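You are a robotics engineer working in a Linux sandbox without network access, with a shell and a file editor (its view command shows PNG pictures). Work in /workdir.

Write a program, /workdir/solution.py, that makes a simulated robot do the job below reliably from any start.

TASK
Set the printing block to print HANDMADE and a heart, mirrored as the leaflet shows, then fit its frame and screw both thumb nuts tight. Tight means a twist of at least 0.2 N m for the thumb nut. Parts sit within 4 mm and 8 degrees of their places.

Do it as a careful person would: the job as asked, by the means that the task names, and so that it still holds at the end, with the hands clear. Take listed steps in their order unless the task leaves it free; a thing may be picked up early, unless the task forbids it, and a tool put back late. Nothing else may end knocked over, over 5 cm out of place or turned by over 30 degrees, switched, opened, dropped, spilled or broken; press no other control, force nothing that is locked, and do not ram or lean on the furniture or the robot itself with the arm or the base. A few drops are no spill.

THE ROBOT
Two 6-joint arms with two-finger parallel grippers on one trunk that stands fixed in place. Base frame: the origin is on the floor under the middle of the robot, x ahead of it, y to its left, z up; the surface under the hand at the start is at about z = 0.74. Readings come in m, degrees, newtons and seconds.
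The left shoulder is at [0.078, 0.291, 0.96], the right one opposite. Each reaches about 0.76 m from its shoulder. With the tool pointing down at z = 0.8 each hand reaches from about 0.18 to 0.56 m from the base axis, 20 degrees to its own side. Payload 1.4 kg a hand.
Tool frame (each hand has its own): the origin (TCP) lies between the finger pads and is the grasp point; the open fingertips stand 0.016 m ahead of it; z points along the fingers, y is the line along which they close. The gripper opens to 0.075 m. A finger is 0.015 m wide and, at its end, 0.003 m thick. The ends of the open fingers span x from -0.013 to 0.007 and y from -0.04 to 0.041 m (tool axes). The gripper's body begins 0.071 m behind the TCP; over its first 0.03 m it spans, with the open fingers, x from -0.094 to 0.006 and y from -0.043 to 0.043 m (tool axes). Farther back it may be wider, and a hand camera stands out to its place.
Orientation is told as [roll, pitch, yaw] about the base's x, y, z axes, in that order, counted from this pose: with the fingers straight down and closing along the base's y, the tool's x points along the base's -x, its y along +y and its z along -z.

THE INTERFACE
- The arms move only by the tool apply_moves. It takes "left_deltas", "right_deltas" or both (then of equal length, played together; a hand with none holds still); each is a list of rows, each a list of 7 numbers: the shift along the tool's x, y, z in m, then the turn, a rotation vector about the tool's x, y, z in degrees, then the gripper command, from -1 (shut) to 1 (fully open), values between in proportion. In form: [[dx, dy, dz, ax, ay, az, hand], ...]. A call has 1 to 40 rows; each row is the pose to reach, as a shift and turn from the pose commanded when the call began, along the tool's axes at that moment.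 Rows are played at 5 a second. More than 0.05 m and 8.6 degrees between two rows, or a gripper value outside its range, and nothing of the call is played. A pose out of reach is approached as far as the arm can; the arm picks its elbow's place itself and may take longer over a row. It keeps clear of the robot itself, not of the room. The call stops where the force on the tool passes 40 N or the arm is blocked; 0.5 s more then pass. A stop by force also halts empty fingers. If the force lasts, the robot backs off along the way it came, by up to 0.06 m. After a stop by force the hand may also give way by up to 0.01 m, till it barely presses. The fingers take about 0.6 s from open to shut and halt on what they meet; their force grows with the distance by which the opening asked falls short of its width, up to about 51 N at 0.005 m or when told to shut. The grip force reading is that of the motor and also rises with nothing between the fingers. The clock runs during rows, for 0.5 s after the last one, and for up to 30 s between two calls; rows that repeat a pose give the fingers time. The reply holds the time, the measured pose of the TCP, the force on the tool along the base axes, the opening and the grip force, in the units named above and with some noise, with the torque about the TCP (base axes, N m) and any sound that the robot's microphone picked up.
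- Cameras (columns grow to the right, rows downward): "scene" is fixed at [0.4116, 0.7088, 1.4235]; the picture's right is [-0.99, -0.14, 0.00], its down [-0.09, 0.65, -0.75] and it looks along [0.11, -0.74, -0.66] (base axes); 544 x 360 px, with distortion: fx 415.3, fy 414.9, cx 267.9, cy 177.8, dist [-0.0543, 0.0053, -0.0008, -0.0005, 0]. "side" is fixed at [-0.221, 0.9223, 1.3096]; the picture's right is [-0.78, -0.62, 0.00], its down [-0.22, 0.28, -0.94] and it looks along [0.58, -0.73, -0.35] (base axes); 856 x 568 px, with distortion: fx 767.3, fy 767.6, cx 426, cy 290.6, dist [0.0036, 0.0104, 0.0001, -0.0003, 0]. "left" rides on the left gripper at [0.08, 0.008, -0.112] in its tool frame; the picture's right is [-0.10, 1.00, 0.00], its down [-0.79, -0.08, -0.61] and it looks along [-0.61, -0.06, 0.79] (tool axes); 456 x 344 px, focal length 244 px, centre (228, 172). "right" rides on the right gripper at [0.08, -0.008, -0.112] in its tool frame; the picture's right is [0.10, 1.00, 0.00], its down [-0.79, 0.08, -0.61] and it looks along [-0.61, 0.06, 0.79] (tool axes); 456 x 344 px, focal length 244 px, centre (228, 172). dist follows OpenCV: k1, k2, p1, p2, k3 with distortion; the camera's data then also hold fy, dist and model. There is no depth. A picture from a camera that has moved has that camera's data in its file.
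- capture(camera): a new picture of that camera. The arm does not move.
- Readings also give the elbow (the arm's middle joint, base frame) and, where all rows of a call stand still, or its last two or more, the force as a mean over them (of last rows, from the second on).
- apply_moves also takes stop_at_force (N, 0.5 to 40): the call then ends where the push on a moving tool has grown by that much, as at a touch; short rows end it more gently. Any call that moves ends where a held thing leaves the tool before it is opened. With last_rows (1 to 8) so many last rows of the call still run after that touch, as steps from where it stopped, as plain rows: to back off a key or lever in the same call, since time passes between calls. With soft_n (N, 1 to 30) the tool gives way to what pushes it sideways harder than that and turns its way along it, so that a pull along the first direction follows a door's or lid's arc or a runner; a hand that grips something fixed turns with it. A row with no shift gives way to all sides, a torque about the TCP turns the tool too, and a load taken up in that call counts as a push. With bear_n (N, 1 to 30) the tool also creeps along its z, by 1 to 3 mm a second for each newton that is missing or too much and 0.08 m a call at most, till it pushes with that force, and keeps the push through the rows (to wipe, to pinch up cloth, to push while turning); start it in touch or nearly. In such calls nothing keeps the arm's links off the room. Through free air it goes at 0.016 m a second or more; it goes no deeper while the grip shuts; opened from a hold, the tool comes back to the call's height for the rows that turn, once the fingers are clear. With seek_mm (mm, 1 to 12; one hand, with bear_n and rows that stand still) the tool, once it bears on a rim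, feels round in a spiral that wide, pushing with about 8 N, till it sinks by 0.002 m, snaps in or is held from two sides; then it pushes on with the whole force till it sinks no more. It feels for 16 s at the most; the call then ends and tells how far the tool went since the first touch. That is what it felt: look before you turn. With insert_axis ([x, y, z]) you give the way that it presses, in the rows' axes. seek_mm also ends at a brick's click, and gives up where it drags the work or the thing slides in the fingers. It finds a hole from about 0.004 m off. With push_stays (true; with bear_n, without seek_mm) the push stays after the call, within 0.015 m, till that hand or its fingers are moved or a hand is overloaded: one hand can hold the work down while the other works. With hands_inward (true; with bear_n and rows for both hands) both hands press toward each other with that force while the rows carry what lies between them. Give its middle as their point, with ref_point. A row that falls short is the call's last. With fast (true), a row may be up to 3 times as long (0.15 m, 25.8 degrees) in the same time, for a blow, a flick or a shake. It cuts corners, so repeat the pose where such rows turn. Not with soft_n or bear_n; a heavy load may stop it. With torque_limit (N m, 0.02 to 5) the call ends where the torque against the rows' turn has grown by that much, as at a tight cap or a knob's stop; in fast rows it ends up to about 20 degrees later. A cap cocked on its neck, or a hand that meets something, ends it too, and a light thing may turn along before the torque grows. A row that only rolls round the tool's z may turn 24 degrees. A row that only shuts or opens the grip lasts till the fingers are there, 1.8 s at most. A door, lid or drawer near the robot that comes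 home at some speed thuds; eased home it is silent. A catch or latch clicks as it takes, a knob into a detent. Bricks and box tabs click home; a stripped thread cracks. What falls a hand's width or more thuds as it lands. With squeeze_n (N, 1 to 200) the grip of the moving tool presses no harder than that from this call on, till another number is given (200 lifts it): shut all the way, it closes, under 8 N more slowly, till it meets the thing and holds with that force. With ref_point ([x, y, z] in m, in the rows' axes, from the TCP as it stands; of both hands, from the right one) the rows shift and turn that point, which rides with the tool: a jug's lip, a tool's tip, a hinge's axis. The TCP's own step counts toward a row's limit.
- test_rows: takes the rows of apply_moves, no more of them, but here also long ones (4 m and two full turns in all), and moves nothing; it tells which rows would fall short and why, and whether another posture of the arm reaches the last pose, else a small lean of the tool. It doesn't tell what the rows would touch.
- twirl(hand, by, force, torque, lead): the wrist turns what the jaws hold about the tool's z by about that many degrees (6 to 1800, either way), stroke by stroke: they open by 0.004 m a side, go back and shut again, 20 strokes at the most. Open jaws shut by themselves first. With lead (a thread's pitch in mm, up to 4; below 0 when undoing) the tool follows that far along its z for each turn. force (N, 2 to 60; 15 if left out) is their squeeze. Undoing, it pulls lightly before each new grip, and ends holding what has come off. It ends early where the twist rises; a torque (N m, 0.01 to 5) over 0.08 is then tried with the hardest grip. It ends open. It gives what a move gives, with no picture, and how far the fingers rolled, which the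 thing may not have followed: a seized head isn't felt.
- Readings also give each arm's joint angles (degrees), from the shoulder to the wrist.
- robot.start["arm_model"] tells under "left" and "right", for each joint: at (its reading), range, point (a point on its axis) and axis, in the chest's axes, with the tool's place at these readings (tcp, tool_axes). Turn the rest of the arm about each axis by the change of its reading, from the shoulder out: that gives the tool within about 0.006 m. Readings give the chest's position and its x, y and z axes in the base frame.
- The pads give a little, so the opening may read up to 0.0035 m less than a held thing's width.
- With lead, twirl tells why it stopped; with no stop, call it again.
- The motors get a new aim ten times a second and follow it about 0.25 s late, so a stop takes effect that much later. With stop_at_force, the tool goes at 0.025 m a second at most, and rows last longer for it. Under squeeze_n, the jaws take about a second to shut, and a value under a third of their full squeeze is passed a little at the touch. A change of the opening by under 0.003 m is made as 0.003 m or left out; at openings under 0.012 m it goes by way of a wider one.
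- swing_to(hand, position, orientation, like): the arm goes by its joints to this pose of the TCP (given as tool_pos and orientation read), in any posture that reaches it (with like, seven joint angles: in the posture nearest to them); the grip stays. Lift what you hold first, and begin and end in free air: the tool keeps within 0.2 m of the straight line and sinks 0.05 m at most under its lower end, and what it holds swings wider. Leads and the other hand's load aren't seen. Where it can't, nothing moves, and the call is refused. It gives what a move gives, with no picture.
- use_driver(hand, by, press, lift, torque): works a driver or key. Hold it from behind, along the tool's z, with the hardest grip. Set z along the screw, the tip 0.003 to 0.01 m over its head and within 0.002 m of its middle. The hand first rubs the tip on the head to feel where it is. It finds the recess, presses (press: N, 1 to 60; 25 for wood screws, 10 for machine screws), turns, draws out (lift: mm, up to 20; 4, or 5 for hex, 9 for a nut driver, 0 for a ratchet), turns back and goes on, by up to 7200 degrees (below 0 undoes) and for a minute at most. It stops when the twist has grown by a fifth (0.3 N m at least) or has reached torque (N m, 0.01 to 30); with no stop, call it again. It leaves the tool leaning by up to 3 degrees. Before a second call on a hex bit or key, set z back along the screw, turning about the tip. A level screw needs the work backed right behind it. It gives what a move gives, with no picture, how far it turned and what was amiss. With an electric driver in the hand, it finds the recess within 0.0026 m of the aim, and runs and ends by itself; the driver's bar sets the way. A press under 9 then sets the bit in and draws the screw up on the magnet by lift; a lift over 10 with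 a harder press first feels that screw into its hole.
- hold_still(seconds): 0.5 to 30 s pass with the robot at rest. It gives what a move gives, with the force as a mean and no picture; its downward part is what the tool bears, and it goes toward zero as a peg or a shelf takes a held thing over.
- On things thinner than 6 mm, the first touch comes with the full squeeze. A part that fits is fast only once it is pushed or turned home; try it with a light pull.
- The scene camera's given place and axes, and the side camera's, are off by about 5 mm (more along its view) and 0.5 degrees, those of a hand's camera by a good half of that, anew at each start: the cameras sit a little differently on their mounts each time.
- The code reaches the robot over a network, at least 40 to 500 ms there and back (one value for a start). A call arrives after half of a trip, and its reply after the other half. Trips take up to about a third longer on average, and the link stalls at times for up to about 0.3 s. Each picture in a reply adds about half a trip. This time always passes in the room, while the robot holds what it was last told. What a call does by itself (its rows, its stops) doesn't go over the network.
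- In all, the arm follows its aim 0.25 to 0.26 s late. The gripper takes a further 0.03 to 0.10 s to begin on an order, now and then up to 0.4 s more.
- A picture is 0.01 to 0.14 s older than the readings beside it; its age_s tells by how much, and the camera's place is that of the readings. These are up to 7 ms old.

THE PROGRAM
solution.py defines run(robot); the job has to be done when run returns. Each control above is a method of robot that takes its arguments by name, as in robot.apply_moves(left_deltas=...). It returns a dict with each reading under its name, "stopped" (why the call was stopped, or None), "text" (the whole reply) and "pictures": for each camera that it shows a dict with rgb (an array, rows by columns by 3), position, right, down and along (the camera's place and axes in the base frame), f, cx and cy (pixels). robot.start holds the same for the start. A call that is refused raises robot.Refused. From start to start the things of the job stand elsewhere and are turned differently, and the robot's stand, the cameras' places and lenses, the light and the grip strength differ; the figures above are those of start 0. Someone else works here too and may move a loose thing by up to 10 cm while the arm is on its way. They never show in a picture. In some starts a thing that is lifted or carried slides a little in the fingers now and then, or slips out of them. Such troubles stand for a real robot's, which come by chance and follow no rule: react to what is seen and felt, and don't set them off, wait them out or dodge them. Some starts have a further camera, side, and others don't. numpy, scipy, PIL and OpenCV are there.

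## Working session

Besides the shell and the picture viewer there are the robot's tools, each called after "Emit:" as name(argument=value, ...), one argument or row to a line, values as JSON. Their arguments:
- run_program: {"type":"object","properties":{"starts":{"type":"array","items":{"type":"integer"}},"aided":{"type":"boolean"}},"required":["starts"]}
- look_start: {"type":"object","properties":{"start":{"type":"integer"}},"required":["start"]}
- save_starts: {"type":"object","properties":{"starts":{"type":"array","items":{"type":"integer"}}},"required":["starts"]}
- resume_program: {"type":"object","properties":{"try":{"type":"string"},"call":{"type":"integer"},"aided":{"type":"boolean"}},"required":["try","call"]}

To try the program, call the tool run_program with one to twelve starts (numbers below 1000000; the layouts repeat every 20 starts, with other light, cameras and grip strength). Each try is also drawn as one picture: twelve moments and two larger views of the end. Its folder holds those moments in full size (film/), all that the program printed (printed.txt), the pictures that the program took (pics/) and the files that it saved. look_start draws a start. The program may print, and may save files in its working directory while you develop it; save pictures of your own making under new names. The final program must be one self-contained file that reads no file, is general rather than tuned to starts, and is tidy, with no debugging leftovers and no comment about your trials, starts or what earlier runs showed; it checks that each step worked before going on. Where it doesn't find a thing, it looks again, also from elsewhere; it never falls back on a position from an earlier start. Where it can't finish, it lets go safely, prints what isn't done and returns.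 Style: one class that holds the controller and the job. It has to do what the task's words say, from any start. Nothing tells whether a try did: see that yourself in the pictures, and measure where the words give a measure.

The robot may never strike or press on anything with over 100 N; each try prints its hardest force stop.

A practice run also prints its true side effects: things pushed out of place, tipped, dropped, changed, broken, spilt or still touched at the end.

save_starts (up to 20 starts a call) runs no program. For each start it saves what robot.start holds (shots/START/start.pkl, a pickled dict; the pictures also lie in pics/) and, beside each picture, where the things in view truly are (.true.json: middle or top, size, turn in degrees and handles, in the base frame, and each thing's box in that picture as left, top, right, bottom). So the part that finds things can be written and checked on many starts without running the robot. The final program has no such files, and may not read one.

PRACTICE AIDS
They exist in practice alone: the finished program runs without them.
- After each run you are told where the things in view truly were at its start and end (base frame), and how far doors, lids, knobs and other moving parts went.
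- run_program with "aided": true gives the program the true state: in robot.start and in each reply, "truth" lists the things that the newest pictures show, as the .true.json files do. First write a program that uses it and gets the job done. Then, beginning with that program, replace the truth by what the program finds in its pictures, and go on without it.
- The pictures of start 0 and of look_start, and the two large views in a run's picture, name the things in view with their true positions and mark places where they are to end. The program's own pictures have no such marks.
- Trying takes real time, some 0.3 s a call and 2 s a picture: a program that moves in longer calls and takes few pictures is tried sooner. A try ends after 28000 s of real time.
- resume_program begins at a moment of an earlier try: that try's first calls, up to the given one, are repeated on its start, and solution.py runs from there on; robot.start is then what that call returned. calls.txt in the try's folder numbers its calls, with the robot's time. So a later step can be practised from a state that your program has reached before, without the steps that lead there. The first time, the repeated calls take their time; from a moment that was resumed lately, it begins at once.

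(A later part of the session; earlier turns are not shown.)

View /workdir/tmp/o.png

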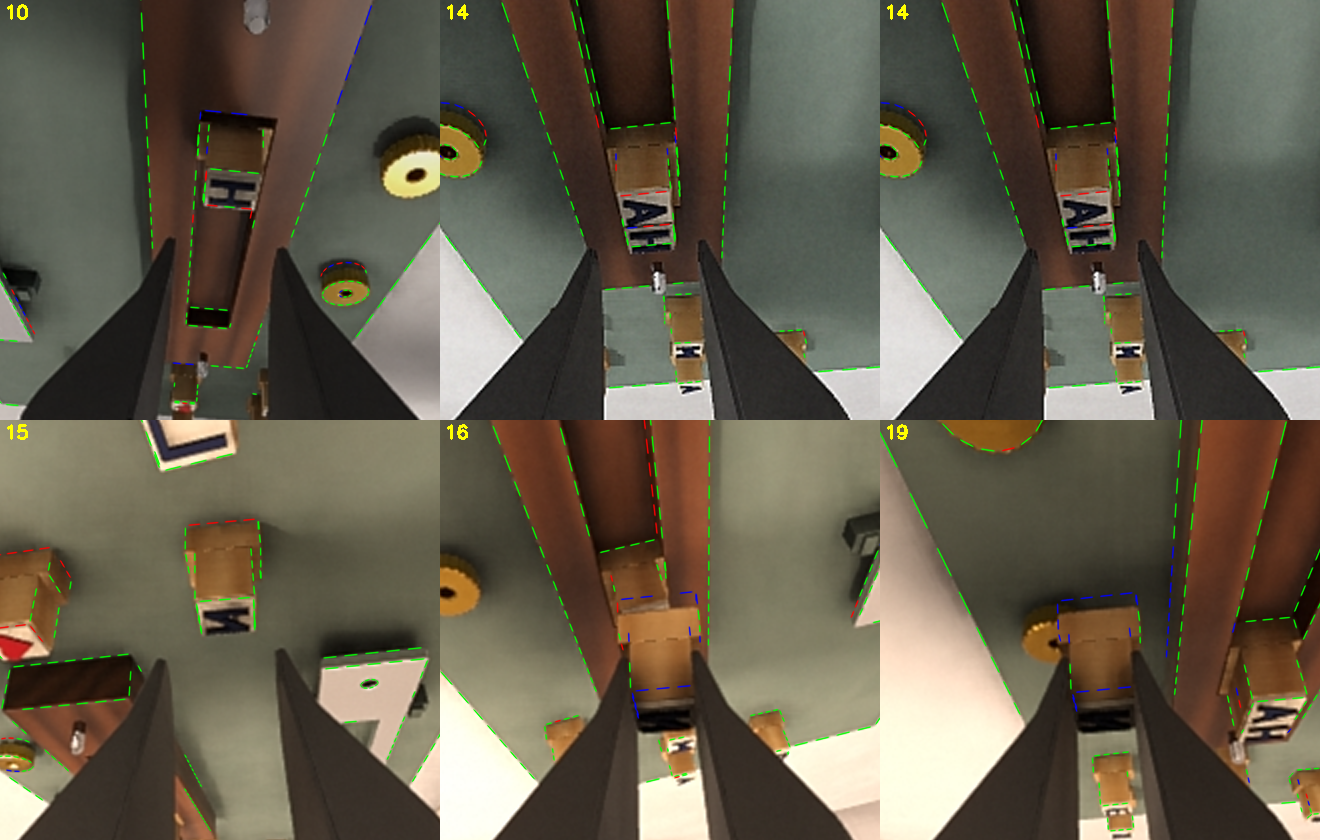

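```bash
cd /workdir && wc -l src/*.py *.py && cat src/p0_head.py src/p1_geom.py
```

```text
    19 src/p0_head.py
   295 src/p1_geom.py
   178 src/p2_vision.py
   147 src/p3_search.py
   199 src/p4_arms.py
   152 src/p5_look.py
   113 src/p6_plan.py
    61 src/p7_hand.py
   131 src/p8_job.py
    27 an.py
    12 build.py
    10 crop.py
    21 dev.py
    27 ex2.py
    30 ex3.py
    38 exlib.py
    86 fake.py
    38 kin.py
    10 mont.py
  1337 solution.py
    18 t1.py
    21 t10.py
    22 t11.py
    12 t12.py
    40 t2.py
    34 t3.py
    16 t4.py
    23 t5.py
    23 t6.py
    20 t7.py
     9 t8.py
     9 t9.py
    42 x1.py
    33 x2.py
    20 x3.py
    44 xd.py
  3317 total
"""Sets the printing block: nine type blocks, the locking frame and two thumb nuts.

An edge model of the kit is fitted to every picture, so each grip and each insertion is aimed
from what is seen, and the arms' own errors are learned on the way. Poses are 4x4 matrices.
The world frame is the base frame raised to the top of the project board.
"""
from functools import lru_cache
from itertools import combinations, product

import cv2
import numpy as np
from scipy.linalg import block_diag
from scipy.ndimage import gaussian_filter1d
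from scipy.spatial import ConvexHull
from scipy.spatial.transform import Rotation

MM = 0.001
DEG = np.pi / 180
GAMMA = 2.2

# Materials and how they look beside the board: log brightness, log(red / green), log(green / blue).
TABLE, BOARD, WALNUT, BEECH, PAD, METAL, BRASS, STEEL, FINGER, HOLE, CRADLE, NAVY, RED = range(13)
LOOKS = np.array([[0.55, 0.10, -0.09], [0.0, 0.0, 0.0], [-0.55, 0.45, 0.14], [-0.2, 0.32, 0.32], [0.5, 0.13, -0.02],
                  [0.55, 0.10, -0.09], [-0.15, 0.31, 0.68], [0.25, 0.12, -0.08], [-0.65, 0.11, -0.08],
                  [-1.3, 0.15, 0.1], [-0.85, 0.0, 0.0], [-0.8, 0.05, -0.45], [-0.2, 1.3, -0.1]])
LOOK_WIDTHS = np.array([0.4, 0.06, 0.08])
MAIN_MATERIAL = {"board": BOARD, "holder": WALNUT, "frame": METAL, "block": BEECH, "nut": BRASS}
CRADLE_TOP, SLOT_FLOOR, HOLDER_TOP = 12 * MM, 12 * MM, 24 * MM
ALSO_SHOWS = {BOARD: [CRADLE], CRADLE: [BOARD], PAD: [TABLE, NAVY, RED], METAL: [PAD], TABLE: [PAD, FINGER]}

# The raised type as seen from above with its top up: strokes in mm, to the right and up.
GLYPHS = {"H": [[(-4.1, -7), (-4.1, 7)], [(4.1, -7), (4.1, 7)], [(-4, 0), (4, 0)]],
          "A": [[(-4.8, -7), (0, 6.7), (4.8, -7)], [(-3, -2.4), (3, -2.4)]],
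          "N": [[(-4, 6.7), (-4, -6.7), (4, 6.7), (4, -6.7)]],
          "D": [[(4, 6.2), (0, 6.2), (-3.3, 4), (-4.4, 0), (-3.3, -4), (0, -6.2), (4, -6.2), (4, 6.2)]],
          "M": [[(-5, -7), (-5, 6.7), (0, -2), (5, 6.7), (5, -7)]],
          "E": [[(-4.4, 6.2), (3.7, 6.2), (3.7, -6.2), (-4.4, -6.2)], [(3.7, 0), (-3, 0)]],
          "K": [[(4, 7), (4, -7)], [(-4, 6.3), (2, 0.5), (-4, -6.5)]],
          "L": [[(4, 7), (4, -6.2), (-4.4, -6.2)]],
          "T": [[(-5.3, 6.2), (5.3, 6.2)], [(0, 6.2), (0, -7)]],
          "heart": [[(0, -5.2), (-5.2, 1.6), (-4.6, 4), (-2.6, 4.7), (0, 3.6), (2.6, 4.7), (4.6, 4), (5.2, 1.6), (0, -5.2)]]}
SAME_UPSIDE_DOWN = "H", "N"

G = dict(hx=29.85, hy=128, hz=24, sx=12.6, sy=73, sz=11.8, ty=110, tr=3, tz=39,
         fx=12, fy=7.75, fz=12, mx=8.9, my=7.75, mz=32.8, px=8.6, py=7.55, pz=33.8,
         ax=21.85, ay=126, az=5.6, wx=9.8, wy=73.6, orr=3.6, nr=12.2, nz=12, nh=3.5,
         bx=148.8, by=319.2, bz=8)


def shift(x=0.0, y=0.0, z=0.0):
    pose = np.eye(4)
    pose[:3, 3] = x, y, z
    return pose


def turn(x=0.0, y=0.0, z=0.0):
    pose = np.eye(4)
    pose[:3, :3] = cv2.Rodrigues(np.array([x, y, z], float))[0]
    return pose


def inverse(pose):
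    result = np.eye(4)
    result[:3, :3] = pose[:3, :3].T
    result[:3, 3] = -pose[:3, :3].T @ pose[:3, 3]
    return result


def moved(pose, step):
    """The pose shifted, and turned about its own origin, by six numbers in the parent's axes."""
    result = turn(*step[3:]) @ pose
    result[:3, 3] = pose[:3, 3] + step[:3]
    return result


def step_to(pose, goal):
    """The six numbers that move one pose to another."""
    return np.r_[goal[:3, 3] - pose[:3, 3], Rotation.from_matrix(goal[:3, :3] @ pose[:3, :3].T).as_rotvec()]


def apply(pose, points):
    return np.asarray(points) @ pose[:3, :3].T + pose[:3, 3]


def raised(pose, height):
    return shift(0, 0, height) @ pose


def tilt_of(pose):
    return np.arccos(np.clip(pose[..., 2, 2], -1, 1))


def eased(count):
    """So many shares of a way, up to 1, that begin and end gently."""
    shares = np.linspace(0, 1, count + 1)[1:]
    return shares * shares * (3 - 2 * shares)


def yaw_of(pose):
    return np.arctan2(pose[1, 0] - pose[0, 1], pose[0, 0] + pose[1, 1])


def wrap(angle):
    return (angle + np.pi) % (2 * np.pi) - np.pi


def spread(x, y, z, roll, pitch, yaw):
    """A covariance from spreads in mm and degrees."""
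    return np.diag(np.square([x * MM, y * MM, z * MM, roll * DEG, pitch * DEG, yaw * DEG]) + 1e-12)


def grid(*axes):
    return np.stack(np.meshgrid(*axes), -1).reshape(-1, len(axes))


DOWN = turn(0, np.pi, 0)
BOARD_HEIGHT, FULL_OPENING = 0.748, 0.075
LEAST_BEND = 12 * DEG
FRICTION = np.array([0.06, 0.32, 0.12, 0.45, 0.55, 0.5]) * DEG
BACKLASH = np.array([0.125, 0.065, 0, 0, 0.025, 0.03]) * DEG
HAND_WEIGHT_AT = np.array([-0.04, 0, -0.11, 1])

# An arm's errors: joint offsets, joint flex per N m, its base, its camera's mount, and play that changes as it moves.
OFFSETS, FLEX, BASE, MOUNT, PLAY = (slice(k, k + 6) for k in range(0, 30, 6))
ERROR_SPREADS = np.r_[np.array([1, 1.5, 1.5, 2.5, 2, 2]) * DEG, np.array([0.1, 0.3, 0.5, 1.5, 2, 1]) * DEG,
                      [8 * MM] * 3, [0.5 * DEG] * 3, [1 * MM] * 3, [0.3 * DEG] * 3, [0.9 * MM] * 3, [0.25 * DEG] * 3]
FADING = np.array([15, 15, 25, 30, 30, 60]) * DEG


class Trouble(Exception):
    """A step did not go as planned."""


class Record:
    """A bundle of named values."""

    def __init__(self, **values):
        self.__dict__.update(values)


def box(x0, x1, y0, y1, z0, z1):
    return grid([x0, x1], [y0, y1], [z0, z1]).astype(float)


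def ring(x, y, radius, z, count=16):
    angles = np.arange(count) * 2 * np.pi / count
    return np.c_[x + radius * np.cos(angles), y + radius * np.sin(angles), np.full(count, z)]


def drum(x, y, radius, z0, z1):
    return np.vstack([ring(x, y, radius, z0), ring(x, y, radius, z1)])


def corners(half_x, half_y, z):
    return np.array([[-half_x, -half_y, z], [half_x, -half_y, z], [half_x, half_y, z], [-half_x, half_y, z]], float)


def loop(points):
    return list(zip(points, np.roll(points, -1, axis=0)))


def oblong(half_x, half_y, z):
    return loop(corners(half_x, half_y, z))


def circle(x, y, radius, z, count=16):
    return loop(ring(x, y, radius / np.cos(np.pi / count), z, count))


def posts(half_x, half_y, z0, z1):
    return list(zip(corners(half_x, half_y, z0), corners(half_x, half_y, z1)))


def walls(outer_x, outer_y, inner_x, inner_y, z0, z1):
    return [box(-outer_x, -inner_x, -outer_y, outer_y, z0, z1), box(inner_x, outer_x, -outer_y, outer_y, z0, z1),
            box(-outer_x, outer_x, -outer_y, -inner_y, z0, z1), box(-outer_x, outer_x, inner_y, outer_y, z0, z1)]


def make_shape(solids, edges=(), piece=8.0):
    """A rigid shape from convex solids (corners in mm, material) and the edges that show on it."""
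    parts, faces = [], {}
    for points, material in solids:
        planes = np.unique(ConvexHull(points * MM).equations.round(7), axis=0)
        flat = len(planes) == 6 and material not in (PAD, FINGER)
        keys = [(material, *plane.round(5)) if flat else (material, material == BRASS and abs(plane[2]) > 0.99)
                for plane in planes]
        parts.append(Record(planes=planes, material=material, corners=points * MM,
                            faces=np.array([faces.setdefault(key, len(faces)) for key in keys])))
    pieces = []
    for start, end in edges:
        cuts = np.linspace(start, end, max(1, round(np.linalg.norm(end - start) / piece)) + 1)
        pieces += zip(cuts[:-1], cuts[1:])
    points = np.vstack([part.corners for part in parts])
    low, high = points.min(0), points.max(0)
    return Record(parts=parts, pieces=np.array(pieces).reshape(-1, 2, 3) * MM, corners=points,
                  middle=(low + high) / 2, radius=np.linalg.norm(high - low) / 2)


def make_shapes(g):
    g = Record(**g)
    shapes = {}
    shapes["board"] = make_shape([(box(-g.bx, g.bx, -g.by, g.by, -0.01, 0), BOARD)], oblong(g.bx, g.by, 0), 20)
    shapes["cradle"] = make_shape([(box(-32, 32, y - 5, y + 5, 0, 11.9), CRADLE) for y in (-70, 70)])
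    shapes["holder"] = make_shape(
        [(b, WALNUT) for b in walls(g.hx, g.hy, g.sx, g.sy, 0, g.hz) + [box(-g.hx, g.hx, -g.hy, g.hy, 0, g.sz)]]
        + [(drum(0, y, g.tr, g.hz, g.tz), STEEL) for y in (-g.ty, g.ty)],
        oblong(g.hx, g.hy, g.hz) + oblong(g.hx, g.hy, 0) + posts(g.hx, g.hy, 0, g.hz)
        + oblong(g.sx, g.sy, g.hz) + oblong(g.sx, g.sy, g.sz), 8.3)
    shapes["block"] = make_shape(
        [(box(-g.fx, g.fx, -g.fy, g.fy, 0, g.fz), BEECH), (box(-g.mx, g.mx, -g.my, g.my, g.fz, g.mz), BEECH),
         (box(-g.px, g.px, -g.py, g.py, g.mz, g.pz), PAD), (box(-7, 7, -5.5, 5.5, g.pz, 36), PAD)],
        oblong(g.fx, g.fy, 0) + oblong(g.fx, g.fy, g.fz) + posts(g.fx, g.fy, 0, g.fz)
        + posts(g.mx, g.my, g.fz, g.mz) + oblong(g.px, g.py, g.mz) + oblong(g.px, g.py, g.pz), 5.7)
    shapes["frame"] = make_shape(
        [(b, METAL) for b in walls(g.ax, g.ay, g.wx, g.wy, 0, g.az)]
        + [(drum(0, y, g.orr, g.az - 1, g.az + 0.01), HOLE) for y in (-g.ty, g.ty)],
        oblong(g.ax, g.ay, g.az) + oblong(g.ax, g.ay, 0) + oblong(g.wx, g.wy, g.az)
        + circle(0, g.ty, g.orr, g.az, 8) + circle(0, -g.ty, g.orr, g.az, 8), 8.3)
    shapes["nut"] = make_shape(
        [(drum(0, 0, g.nr, 0, g.nz), BRASS), (drum(0, 0, g.nh, -0.01, g.nz + 0.01), HOLE)],
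        circle(0, 0, g.nr, g.nz) + circle(0, 0, g.nr, 0) + circle(0, 0, g.nh, g.nz, 8))
    return shapes


SHAPES = make_shapes(G)

# A finger in slices along the tool's z (mm): z, front x, back x, thickness at the front and at the back.
FINGER_SLICES = np.array([[16, 4, 1, 2, 2], [13, 6, -2, 2.3, 2], [10, 6, -6, 2.6, 2], [5, 6, -10, 3.3, 2],
                          [0, 6, -13, 4.0, 2], [-12, 6, -24.5, 6.2, 3], [-23.5, 6, -35, 9.6, 5],
                          [-52.6, 6, -62, 21.7, 16], [-72, 6, -80, 25, 22]])


@lru_cache(maxsize=None)
def hand_shape(opening_mm, outlined=False):
    """The fingers at this opening, the palm and the camera, in the tool frame."""
    solids, edges = [(box(-94, 8, -64, 64, -110, -60), FINGER), (box(83, 105, -18, 18, -135, -112), FINGER)], []
    for side in (-1, 1):
        slices = [(np.array([[front, 0, z], [front, thick, z], [back, thin, z], [back, 0, z]]) + [0, opening_mm / 2, 0]) * [1, side, 1]
                  for z, front, back, thick, thin in FINGER_SLICES]
        solids += [(np.vstack(pair), FINGER) for pair in zip(slices[:-1], slices[1:])]
        edges += [(a[k], b[k]) for a, b in zip(slices[1:6], slices[2:7]) for k in (1, 3)]
    return make_shape(solids, edges if outlined else (), 4.0)


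@lru_cache(maxsize=None)
def glyph_image(letter):
    """The letter's ink over the pad, at 2 pixels a mm."""
    image = np.zeros((128, 112), np.float32)
    strokes = [np.round(np.array(stroke) * [8, -8] + [55.5, 63.5]).astype(np.int32) for stroke in GLYPHS[letter]]
    cv2.polylines(image, strokes, False, 1.0, 18)
    if letter == "heart":
        cv2.fillPoly(image, strokes, 1.0)
    return cv2.GaussianBlur(cv2.resize(image, (28, 32), interpolation=cv2.INTER_AREA), (0, 0), 1.0)



@lru_cache(maxsize=None)
def skin(shape):
    """Points all over a shape, for telling how near it comes to others."""
    points = []
    for part in shape.parts:
        for start, end in combinations(part.corners, 2):
            points.append(np.linspace(start, end, int(np.linalg.norm(end - start) / (6 * MM)) + 2))
    points = np.vstack([shape.corners] + points)
    return points[np.unique((points / (3 * MM)).round(), axis=0, return_index=True)[1]]


def hand_pose(point, heading, lean, tilt=0.0, tool_point=(0, 0, 0)):
    """The tool's pose with its tool_point at this point (mm). Its heading, its lean about the line
    along which the fingers close, and its tilt about the y axis are in degrees."""
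    return (shift(*np.multiply(point, MM)) @ turn(0, -tilt * DEG, 0) @ turn(0, 0, heading * DEG) @ DOWN
            @ turn(0, lean * DEG, 0) @ shift(*np.multiply(tool_point, -MM)))


def finger_margin(grip):
    """How far the fingers stay from the side of a block that faces the row set before it."""
    points = apply(grip, skin(hand_shape(18)))
    return points[points[:, 2] < 35 * MM, 1].min() + 7.8 * MM


def make_grips():
    """For each kind of part the ways to hold it. Those with a fitting cost serve to put it in its place."""
    grips = {"block": [], "frame": [], "nut": []}

    def add(kind, pose, width, cost, fitting):
        grips[kind].append(Record(pose=pose, width=width * MM, cost=cost, fitting=fitting))

    for heading, lean, back in product((0, 90, 180, -90), range(-130, 111, 15), (0, 6)):
        add("block", hand_pose((0, 0, 28), heading, lean, 0, (-1.5, 0, 5 + back)), 18 if heading % 180 else 15.6, 0.1 + back / 20, np.inf)
    for heading, lean in (-90, -40), (-90, -25), (90, -25), (90, -10):
        pose = hand_pose((0, 0, 16.8), heading, lean, 0, FINGERTIP)
        add("block", shift(0, 3.3 * MM - finger_margin(pose)) @ pose, 18, 0.0, 0.3 * (heading > 0))
    for heading, lean, tilt, depth in product((90, -90), (-40, -25, -10, 5, 20), range(-14, 15, 2), (-0.8, 3.5)):
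        low = abs(22 * np.sin(abs(tilt) * DEG) - 2.8) + depth
        point = np.array([0, 0, 2.8]) + low * np.array([np.sin(tilt * DEG), 0, -np.cos(tilt * DEG)])
        if depth > 0 or not tilt:
            add("frame", hand_pose(point, heading, lean, tilt, FINGERTIP), 44, abs(tilt) / 20 + 0.3 * (depth < 0), 0.0)
    for heading, lean in product(range(0, 360, 30), range(-135, 136, 15)):
        add("nut", hand_pose((0, 0, 6), heading, lean, 0, (0, 0, 11.5)), 24.5, 0.0, 0.0 if lean == 0 else np.inf)
    return grips


FINGERTIP, WEDGE = (2.5, 0, 16), np.array([0.37, 0, 0.93])
FINGER_ROOM, HOVER = 7 * MM, 35 * MM
GRIPS = make_grips()
SQUEEZE = {"block": 30, "frame": 45, "nut": 20}
UPRIGHT = (np.eye(4),)
RESTS = {"block": UPRIGHT + (turn(90 * DEG, 0, 0), turn(0, 98 * DEG, 0)), "nut": UPRIGHT + (turn(90 * DEG, 0, 0),),
         "frame": UPRIGHT, "holder": UPRIGHT}

# The type from the robot's right to its left, tops away from the robot, and the places in the holder.
TYPE = "H", "A", "N", "D", "M", "A", "D", "E", "heart"
PLACES = [shift(0, (k - 4) * 16 * MM, SLOT_FLOOR) for k in range(len(TYPE))]
```

```bash
cd /workdir && cat src/p2_vision.py
```

```text
class Vision:
    # ------------------------------------------------------------------ fitting the model to a picture

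    @staticmethod
    def make_body(kind, pose, covariance=None, parent=None, shape=None):
        return Record(kind=kind, shape=shape or SHAPES.get(kind), pose=pose, covariance=covariance, parent=parent,
                      letter=None, sureness=0.0, lost=False, agreement=0.0, shown=0)

    @staticmethod
    def chain(body):
        """A body and all that it rides on."""
        while body is not None:
            yield body
            body = body.parent

    def place_of(self, body):
        """A body's pose in the world."""
        pose = np.eye(4)
        for link in self.chain(body):
            pose = link.pose @ pose
        return pose

    def rides_on(self, body, other):
        return other in self.chain(body)

    @staticmethod
    def make_view(picture, carrier, mount):
        """A picture without lens distortion, from a camera that sits on this carrier."""
        rgb, f = np.asarray(picture["rgb"], np.float32), picture["f"]
        middle = np.array([picture["cx"], picture["cy"]]) - 0.5
        if picture.get("dist") is not None:
            lens, plain = (np.array([[f, 0, middle[0]], [0, fy, middle[1]], [0, 0, 1]]) for fy in (picture["fy"], f))
            rgb = cv2.undistort(rgb, lens, np.asarray(picture["dist"], float), None, plain)
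        return Record(rgb=rgb, f=f, middle=middle, carrier=carrier, mount=mount, size=np.array(rgb.shape[1::-1]), scores=None, fitted=False)

    @staticmethod
    def features(rgb):
        logs = np.log(np.maximum(rgb, 0) + 8)
        return np.stack([logs.mean(-1), logs[..., 0] - logs[..., 1], logs[..., 1] - logs[..., 2]], -1)

    @staticmethod
    def project(view, local):
        """Pixels of points that are given in the camera's frame."""
        return view.f * local[..., :2] / np.maximum(local[..., 2:], 1e-4) + view.middle

    @staticmethod
    def rays(view, pixels):
        return np.concatenate([(pixels - view.middle) / view.f, np.ones_like(pixels[..., :1])], -1)

    def in_camera(self, view, body=None):
        return inverse(view.carrier.pose @ view.mount) @ self.place_of(body)

    def cast(self, view, bodies, pixels):
        """What the model shows at these pixels: body index (-1: none), face, material and depth."""
        rays = self.rays(view, pixels.reshape(-1, 2))
        index, face = np.full(len(rays), -1), np.zeros(len(rays), int)
        material, depth = np.full(len(rays), TABLE), np.full(len(rays), np.inf)
        for number, body in enumerate(bodies):
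            pose = self.in_camera(view, body)
            origin = inverse(pose)[:3, 3]
            for part in body.shape.parts:
                cone = apply(pose, part.corners)
                near = np.arange(len(rays))
                if cone[:, 2].min() > 0.005:
                    flat = cone[:, :2] / cone[:, 2:]
                    low, high = flat.min(0), flat.max(0)
                    near = np.flatnonzero((rays[:, 0] >= low[0]) & (rays[:, 0] <= high[0]) & (rays[:, 1] >= low[1]) & (rays[:, 1] <= high[1]))
                if not len(near):
                    continue
                slope = rays[near] @ (pose[:3, :3] @ part.planes[:, :3].T)
                slope[np.abs(slope) < 1e-12] = 1e-12
                reach = -(part.planes[:, :3] @ origin + part.planes[:, 3]) / slope
                entries = np.where(slope < 0, reach, -np.inf)
                entry, which = entries.max(1), entries.argmax(1)
                hit = (entry <= np.where(slope > 0, reach, np.inf).min(1)) & (entry > 0) & (entry < depth[near])
                rows = near[hit]
                index[rows], face[rows], material[rows], depth[rows] = number, part.faces[which[hit]], part.material, entry[hit]
        return [a.reshape(pixels.shape[:-1]) for a in (index, face, material, depth)]

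    def visible_edges(self, view, bodies, clear=2.2):
        """The edge pieces that the model shows with plain faces on both sides."""
        owner = np.concatenate([np.full(len(b.shape.pieces), n) for n, b in enumerate(bodies)])
        number = np.concatenate([np.arange(len(b.shape.pieces)) for b in bodies])
        own = np.concatenate([b.shape.pieces for b in bodies])
        local = np.concatenate([apply(self.in_camera(view, b), b.shape.pieces) for b in bodies])
        ends = self.project(view, local)
        length = np.linalg.norm(ends[:, 1] - ends[:, 0], axis=1)
        keep = (local[..., 2].min(1) > 0.02) & (length > 1.5) & np.all((ends > 4) & (ends < view.size - 5), axis=(1, 2))
        owner, number, own, local, ends, length = (a[keep] for a in (owner, number, own, local, ends, length))
        middle, along = self.project(view, local.mean(1)), ends[:, 1] - ends[:, 0]
        normal = np.c_[-along[:, 1], along[:, 0]] / length[:, None]
        probes = (middle[:, None, None] + np.array([-0.3, 0.3])[:, None, None] * along[:, None, None]
                  + np.array([-clear, -0.7, 0.7, clear])[:, None] * normal[:, None, None])
        index, face, material, depth = self.cast(view, bodies, probes)
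        name = index * 100 + face
        keep = np.all(name[..., :2] == name[:, :1, :1], axis=(1, 2)) & np.all(name[..., 2:] == name[:, :1, 2:3], axis=(1, 2))
        keep &= name[:, 0, 1] != name[:, 0, 2]
        gap = depth[:, :, 1:3].mean(1) - local[..., 2].mean(1)[:, None]
        keep &= np.any((index[:, 0, 1:3] == owner[:, None]) & (np.abs(gap) < 0.006), axis=1) & (gap.min(1) > -0.006)
        wide = middle[:, None] + 4 * np.array([[1, 0], [-1, 0], [0, 1], [0, -1]])
        by_finger = np.any(self.cast(view, [b for b in bodies if b.kind == "hand"], wide)[0] >= 0, axis=1)
        keep &= ~by_finger | np.array([self.rides_on(b, view.carrier) for b in bodies])[owner]
        return Record(owner=owner[keep], number=number[keep], point=own.mean(1)[keep], middle=middle[keep], along=along[keep],
                      normal=normal[keep], length=length[keep], sides=material[keep, 0, 1:3])

    def find_edges(self, view, edges, radius):
        """Searches across each piece for its step in colour; adds the offset found and its spread."""
        across = np.arange(-radius - 3, radius + 3.01, 0.5)
        spots = (edges.middle[:, None, None] + across[:, None, None] * edges.normal[:, None, None]
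                 + np.linspace(-0.4, 0.4, 5)[:, None] * edges.along[:, None, None]).astype(np.float32)
        flat = spots.reshape(len(spots), -1, 2)
        profile = cv2.remap(view.rgb, flat[..., 0], flat[..., 1], cv2.INTER_CUBIC, borderMode=cv2.BORDER_REPLICATE)
        profile = profile.reshape(*spots.shape[:3], 3).mean(2)
        slope = gaussian_filter1d(self.features(profile), 1.5, axis=1, order=1) * 2
        weights = np.array([0.35, 1.0, 0.8])
        wanted = (LOOKS[edges.sides[:, 1]] - LOOKS[edges.sides[:, 0]]) * weights
        contrast = np.linalg.norm(wanted, axis=1)
        score = np.einsum("nmc,nc->nm", slope * weights, wanted) / np.maximum(contrast, 1e-6)[:, None]
        plain = contrast < 1e-6
        score[plain] = 0.35 * np.abs(slope[plain, :, 0])
        peak = (score >= np.roll(score, 1, 1)) & (score > np.roll(score, -1, 1)) & (np.abs(across) <= radius)
        best = np.argmax(np.where(peak, score * np.exp(-0.7 * (across / radius) ** 2), -1), axis=1).clip(6, len(across) - 7)
        rows = np.arange(len(best))
        strength = np.where(peak[rows, best], score[rows, best], 0)
        light = np.maximum(profile, 0) ** GAMMA
        step = light[rows, best + 4] - light[rows, best - 4]
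        rise = np.einsum("nmc,nc->nm", gaussian_filter1d(light, 1.2, axis=1, order=1), step / (np.linalg.norm(step, axis=1, keepdims=True) + 1e-6))
        near = best[:, None] + np.arange(-3, 4)
        top = near[rows, np.argmax(rise[rows[:, None], near], axis=1)]
        before, at, after = (rise[rows, top + k] for k in (-1, 0, 1))
        height = np.linalg.norm(profile[rows, best + 4] - profile[rows, best - 4], axis=1) + 1e-6
        edges.offset = across[top] + 0.25 * np.clip((before - after) / np.minimum(before - 2 * at + after, -1e-6), -1, 1)
        edges.found = (strength > np.where(plain, 0.02, 0.12 * contrast)) & (at >= np.maximum(before, after)) & (height > 8)
        edges.spread = np.sqrt((0.2 ** 2 + (8 / height) ** 2) * np.maximum(1, 8 / edges.length))

    def edge_slopes(self, view, bodies, edges, free):
        """Where the edges lie in the picture, and how they shift with the six numbers of each free body."""
        slots = {id(body): slice(6 * k, 6 * k + 6) for k, body in enumerate(free)}
        rows, pixels = np.zeros((len(edges.owner), 6 * len(free))), np.zeros((len(edges.owner), 2))
        camera = view.carrier.pose @ view.mount
        for number in np.unique(edges.owner):
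            mine, body = edges.owner == number, bodies[number]
            point = apply(self.place_of(body), edges.point[mine])
            local, way = apply(inverse(camera), point), edges.normal[mine]
            pixels[mine] = self.project(view, local)
            pull = (np.c_[way, -np.sum(way * local[:, :2], 1) / local[:, 2]] * view.f / local[:, 2:]) @ camera[:3, :3].T
            for link, sign in [(link, 1) for link in self.chain(body)] + [(view.carrier, -1)]:
                if id(link) in slots:
                    axes, lever = self.place_of(link.parent)[:3, :3], point - self.place_of(link)[:3, 3]
                    rows[mine, slots[id(link)]] += sign * np.c_[pull @ axes, np.cross(lever, pull) @ axes]
        return pixels, rows

    def fit(self, view, bodies, free, radii):
        """Fits the free bodies to the picture's edges. Returns the edges and the new covariance of each free body."""
        prior = block_diag(*[np.linalg.inv(body.covariance) for body in free])
        starts, state, normal = [body.pose for body in free], np.zeros(len(prior)), prior
        for radius in radii:
            edges = self.visible_edges(view, bodies)
            edges.good = np.zeros(len(edges.owner), bool)
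            if not len(edges.owner):
                break
            self.find_edges(view, edges, radius)
            seen = edges.middle + edges.offset[:, None] * edges.normal
            pixels, rows = self.edge_slopes(view, bodies, edges, free)
            offsets, before = np.sum((seen - pixels) * edges.normal, 1), state
            for tolerance in (radius / 2, radius / 3, radius / 5, radius / 8):
                misfit = offsets - rows @ (state - before)
                scale = np.hypot(tolerance, 1.5 * edges.spread)
                weight = edges.found / (edges.spread ** 2 + (tolerance / 2) ** 2) / (1 + (misfit / scale) ** 2) ** 2 / 3
                normal = rows.T @ (rows * weight[:, None]) + prior
                state = state + np.linalg.solve(normal, rows.T @ (weight * misfit) - prior @ state)
            edges.misfit, edges.weight, edges.rows = offsets - rows @ (state - before), weight, rows
            edges.good = edges.found & (np.abs(edges.misfit) < 0.8)
            for body, start, step in zip(free, starts, state.reshape(-1, 6)):
                body.pose = moved(start, step)
        covariance = np.linalg.inv(normal)
        return edges, [covariance[k:k + 6, k:k + 6] for k in range(0, len(prior), 6)]
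```

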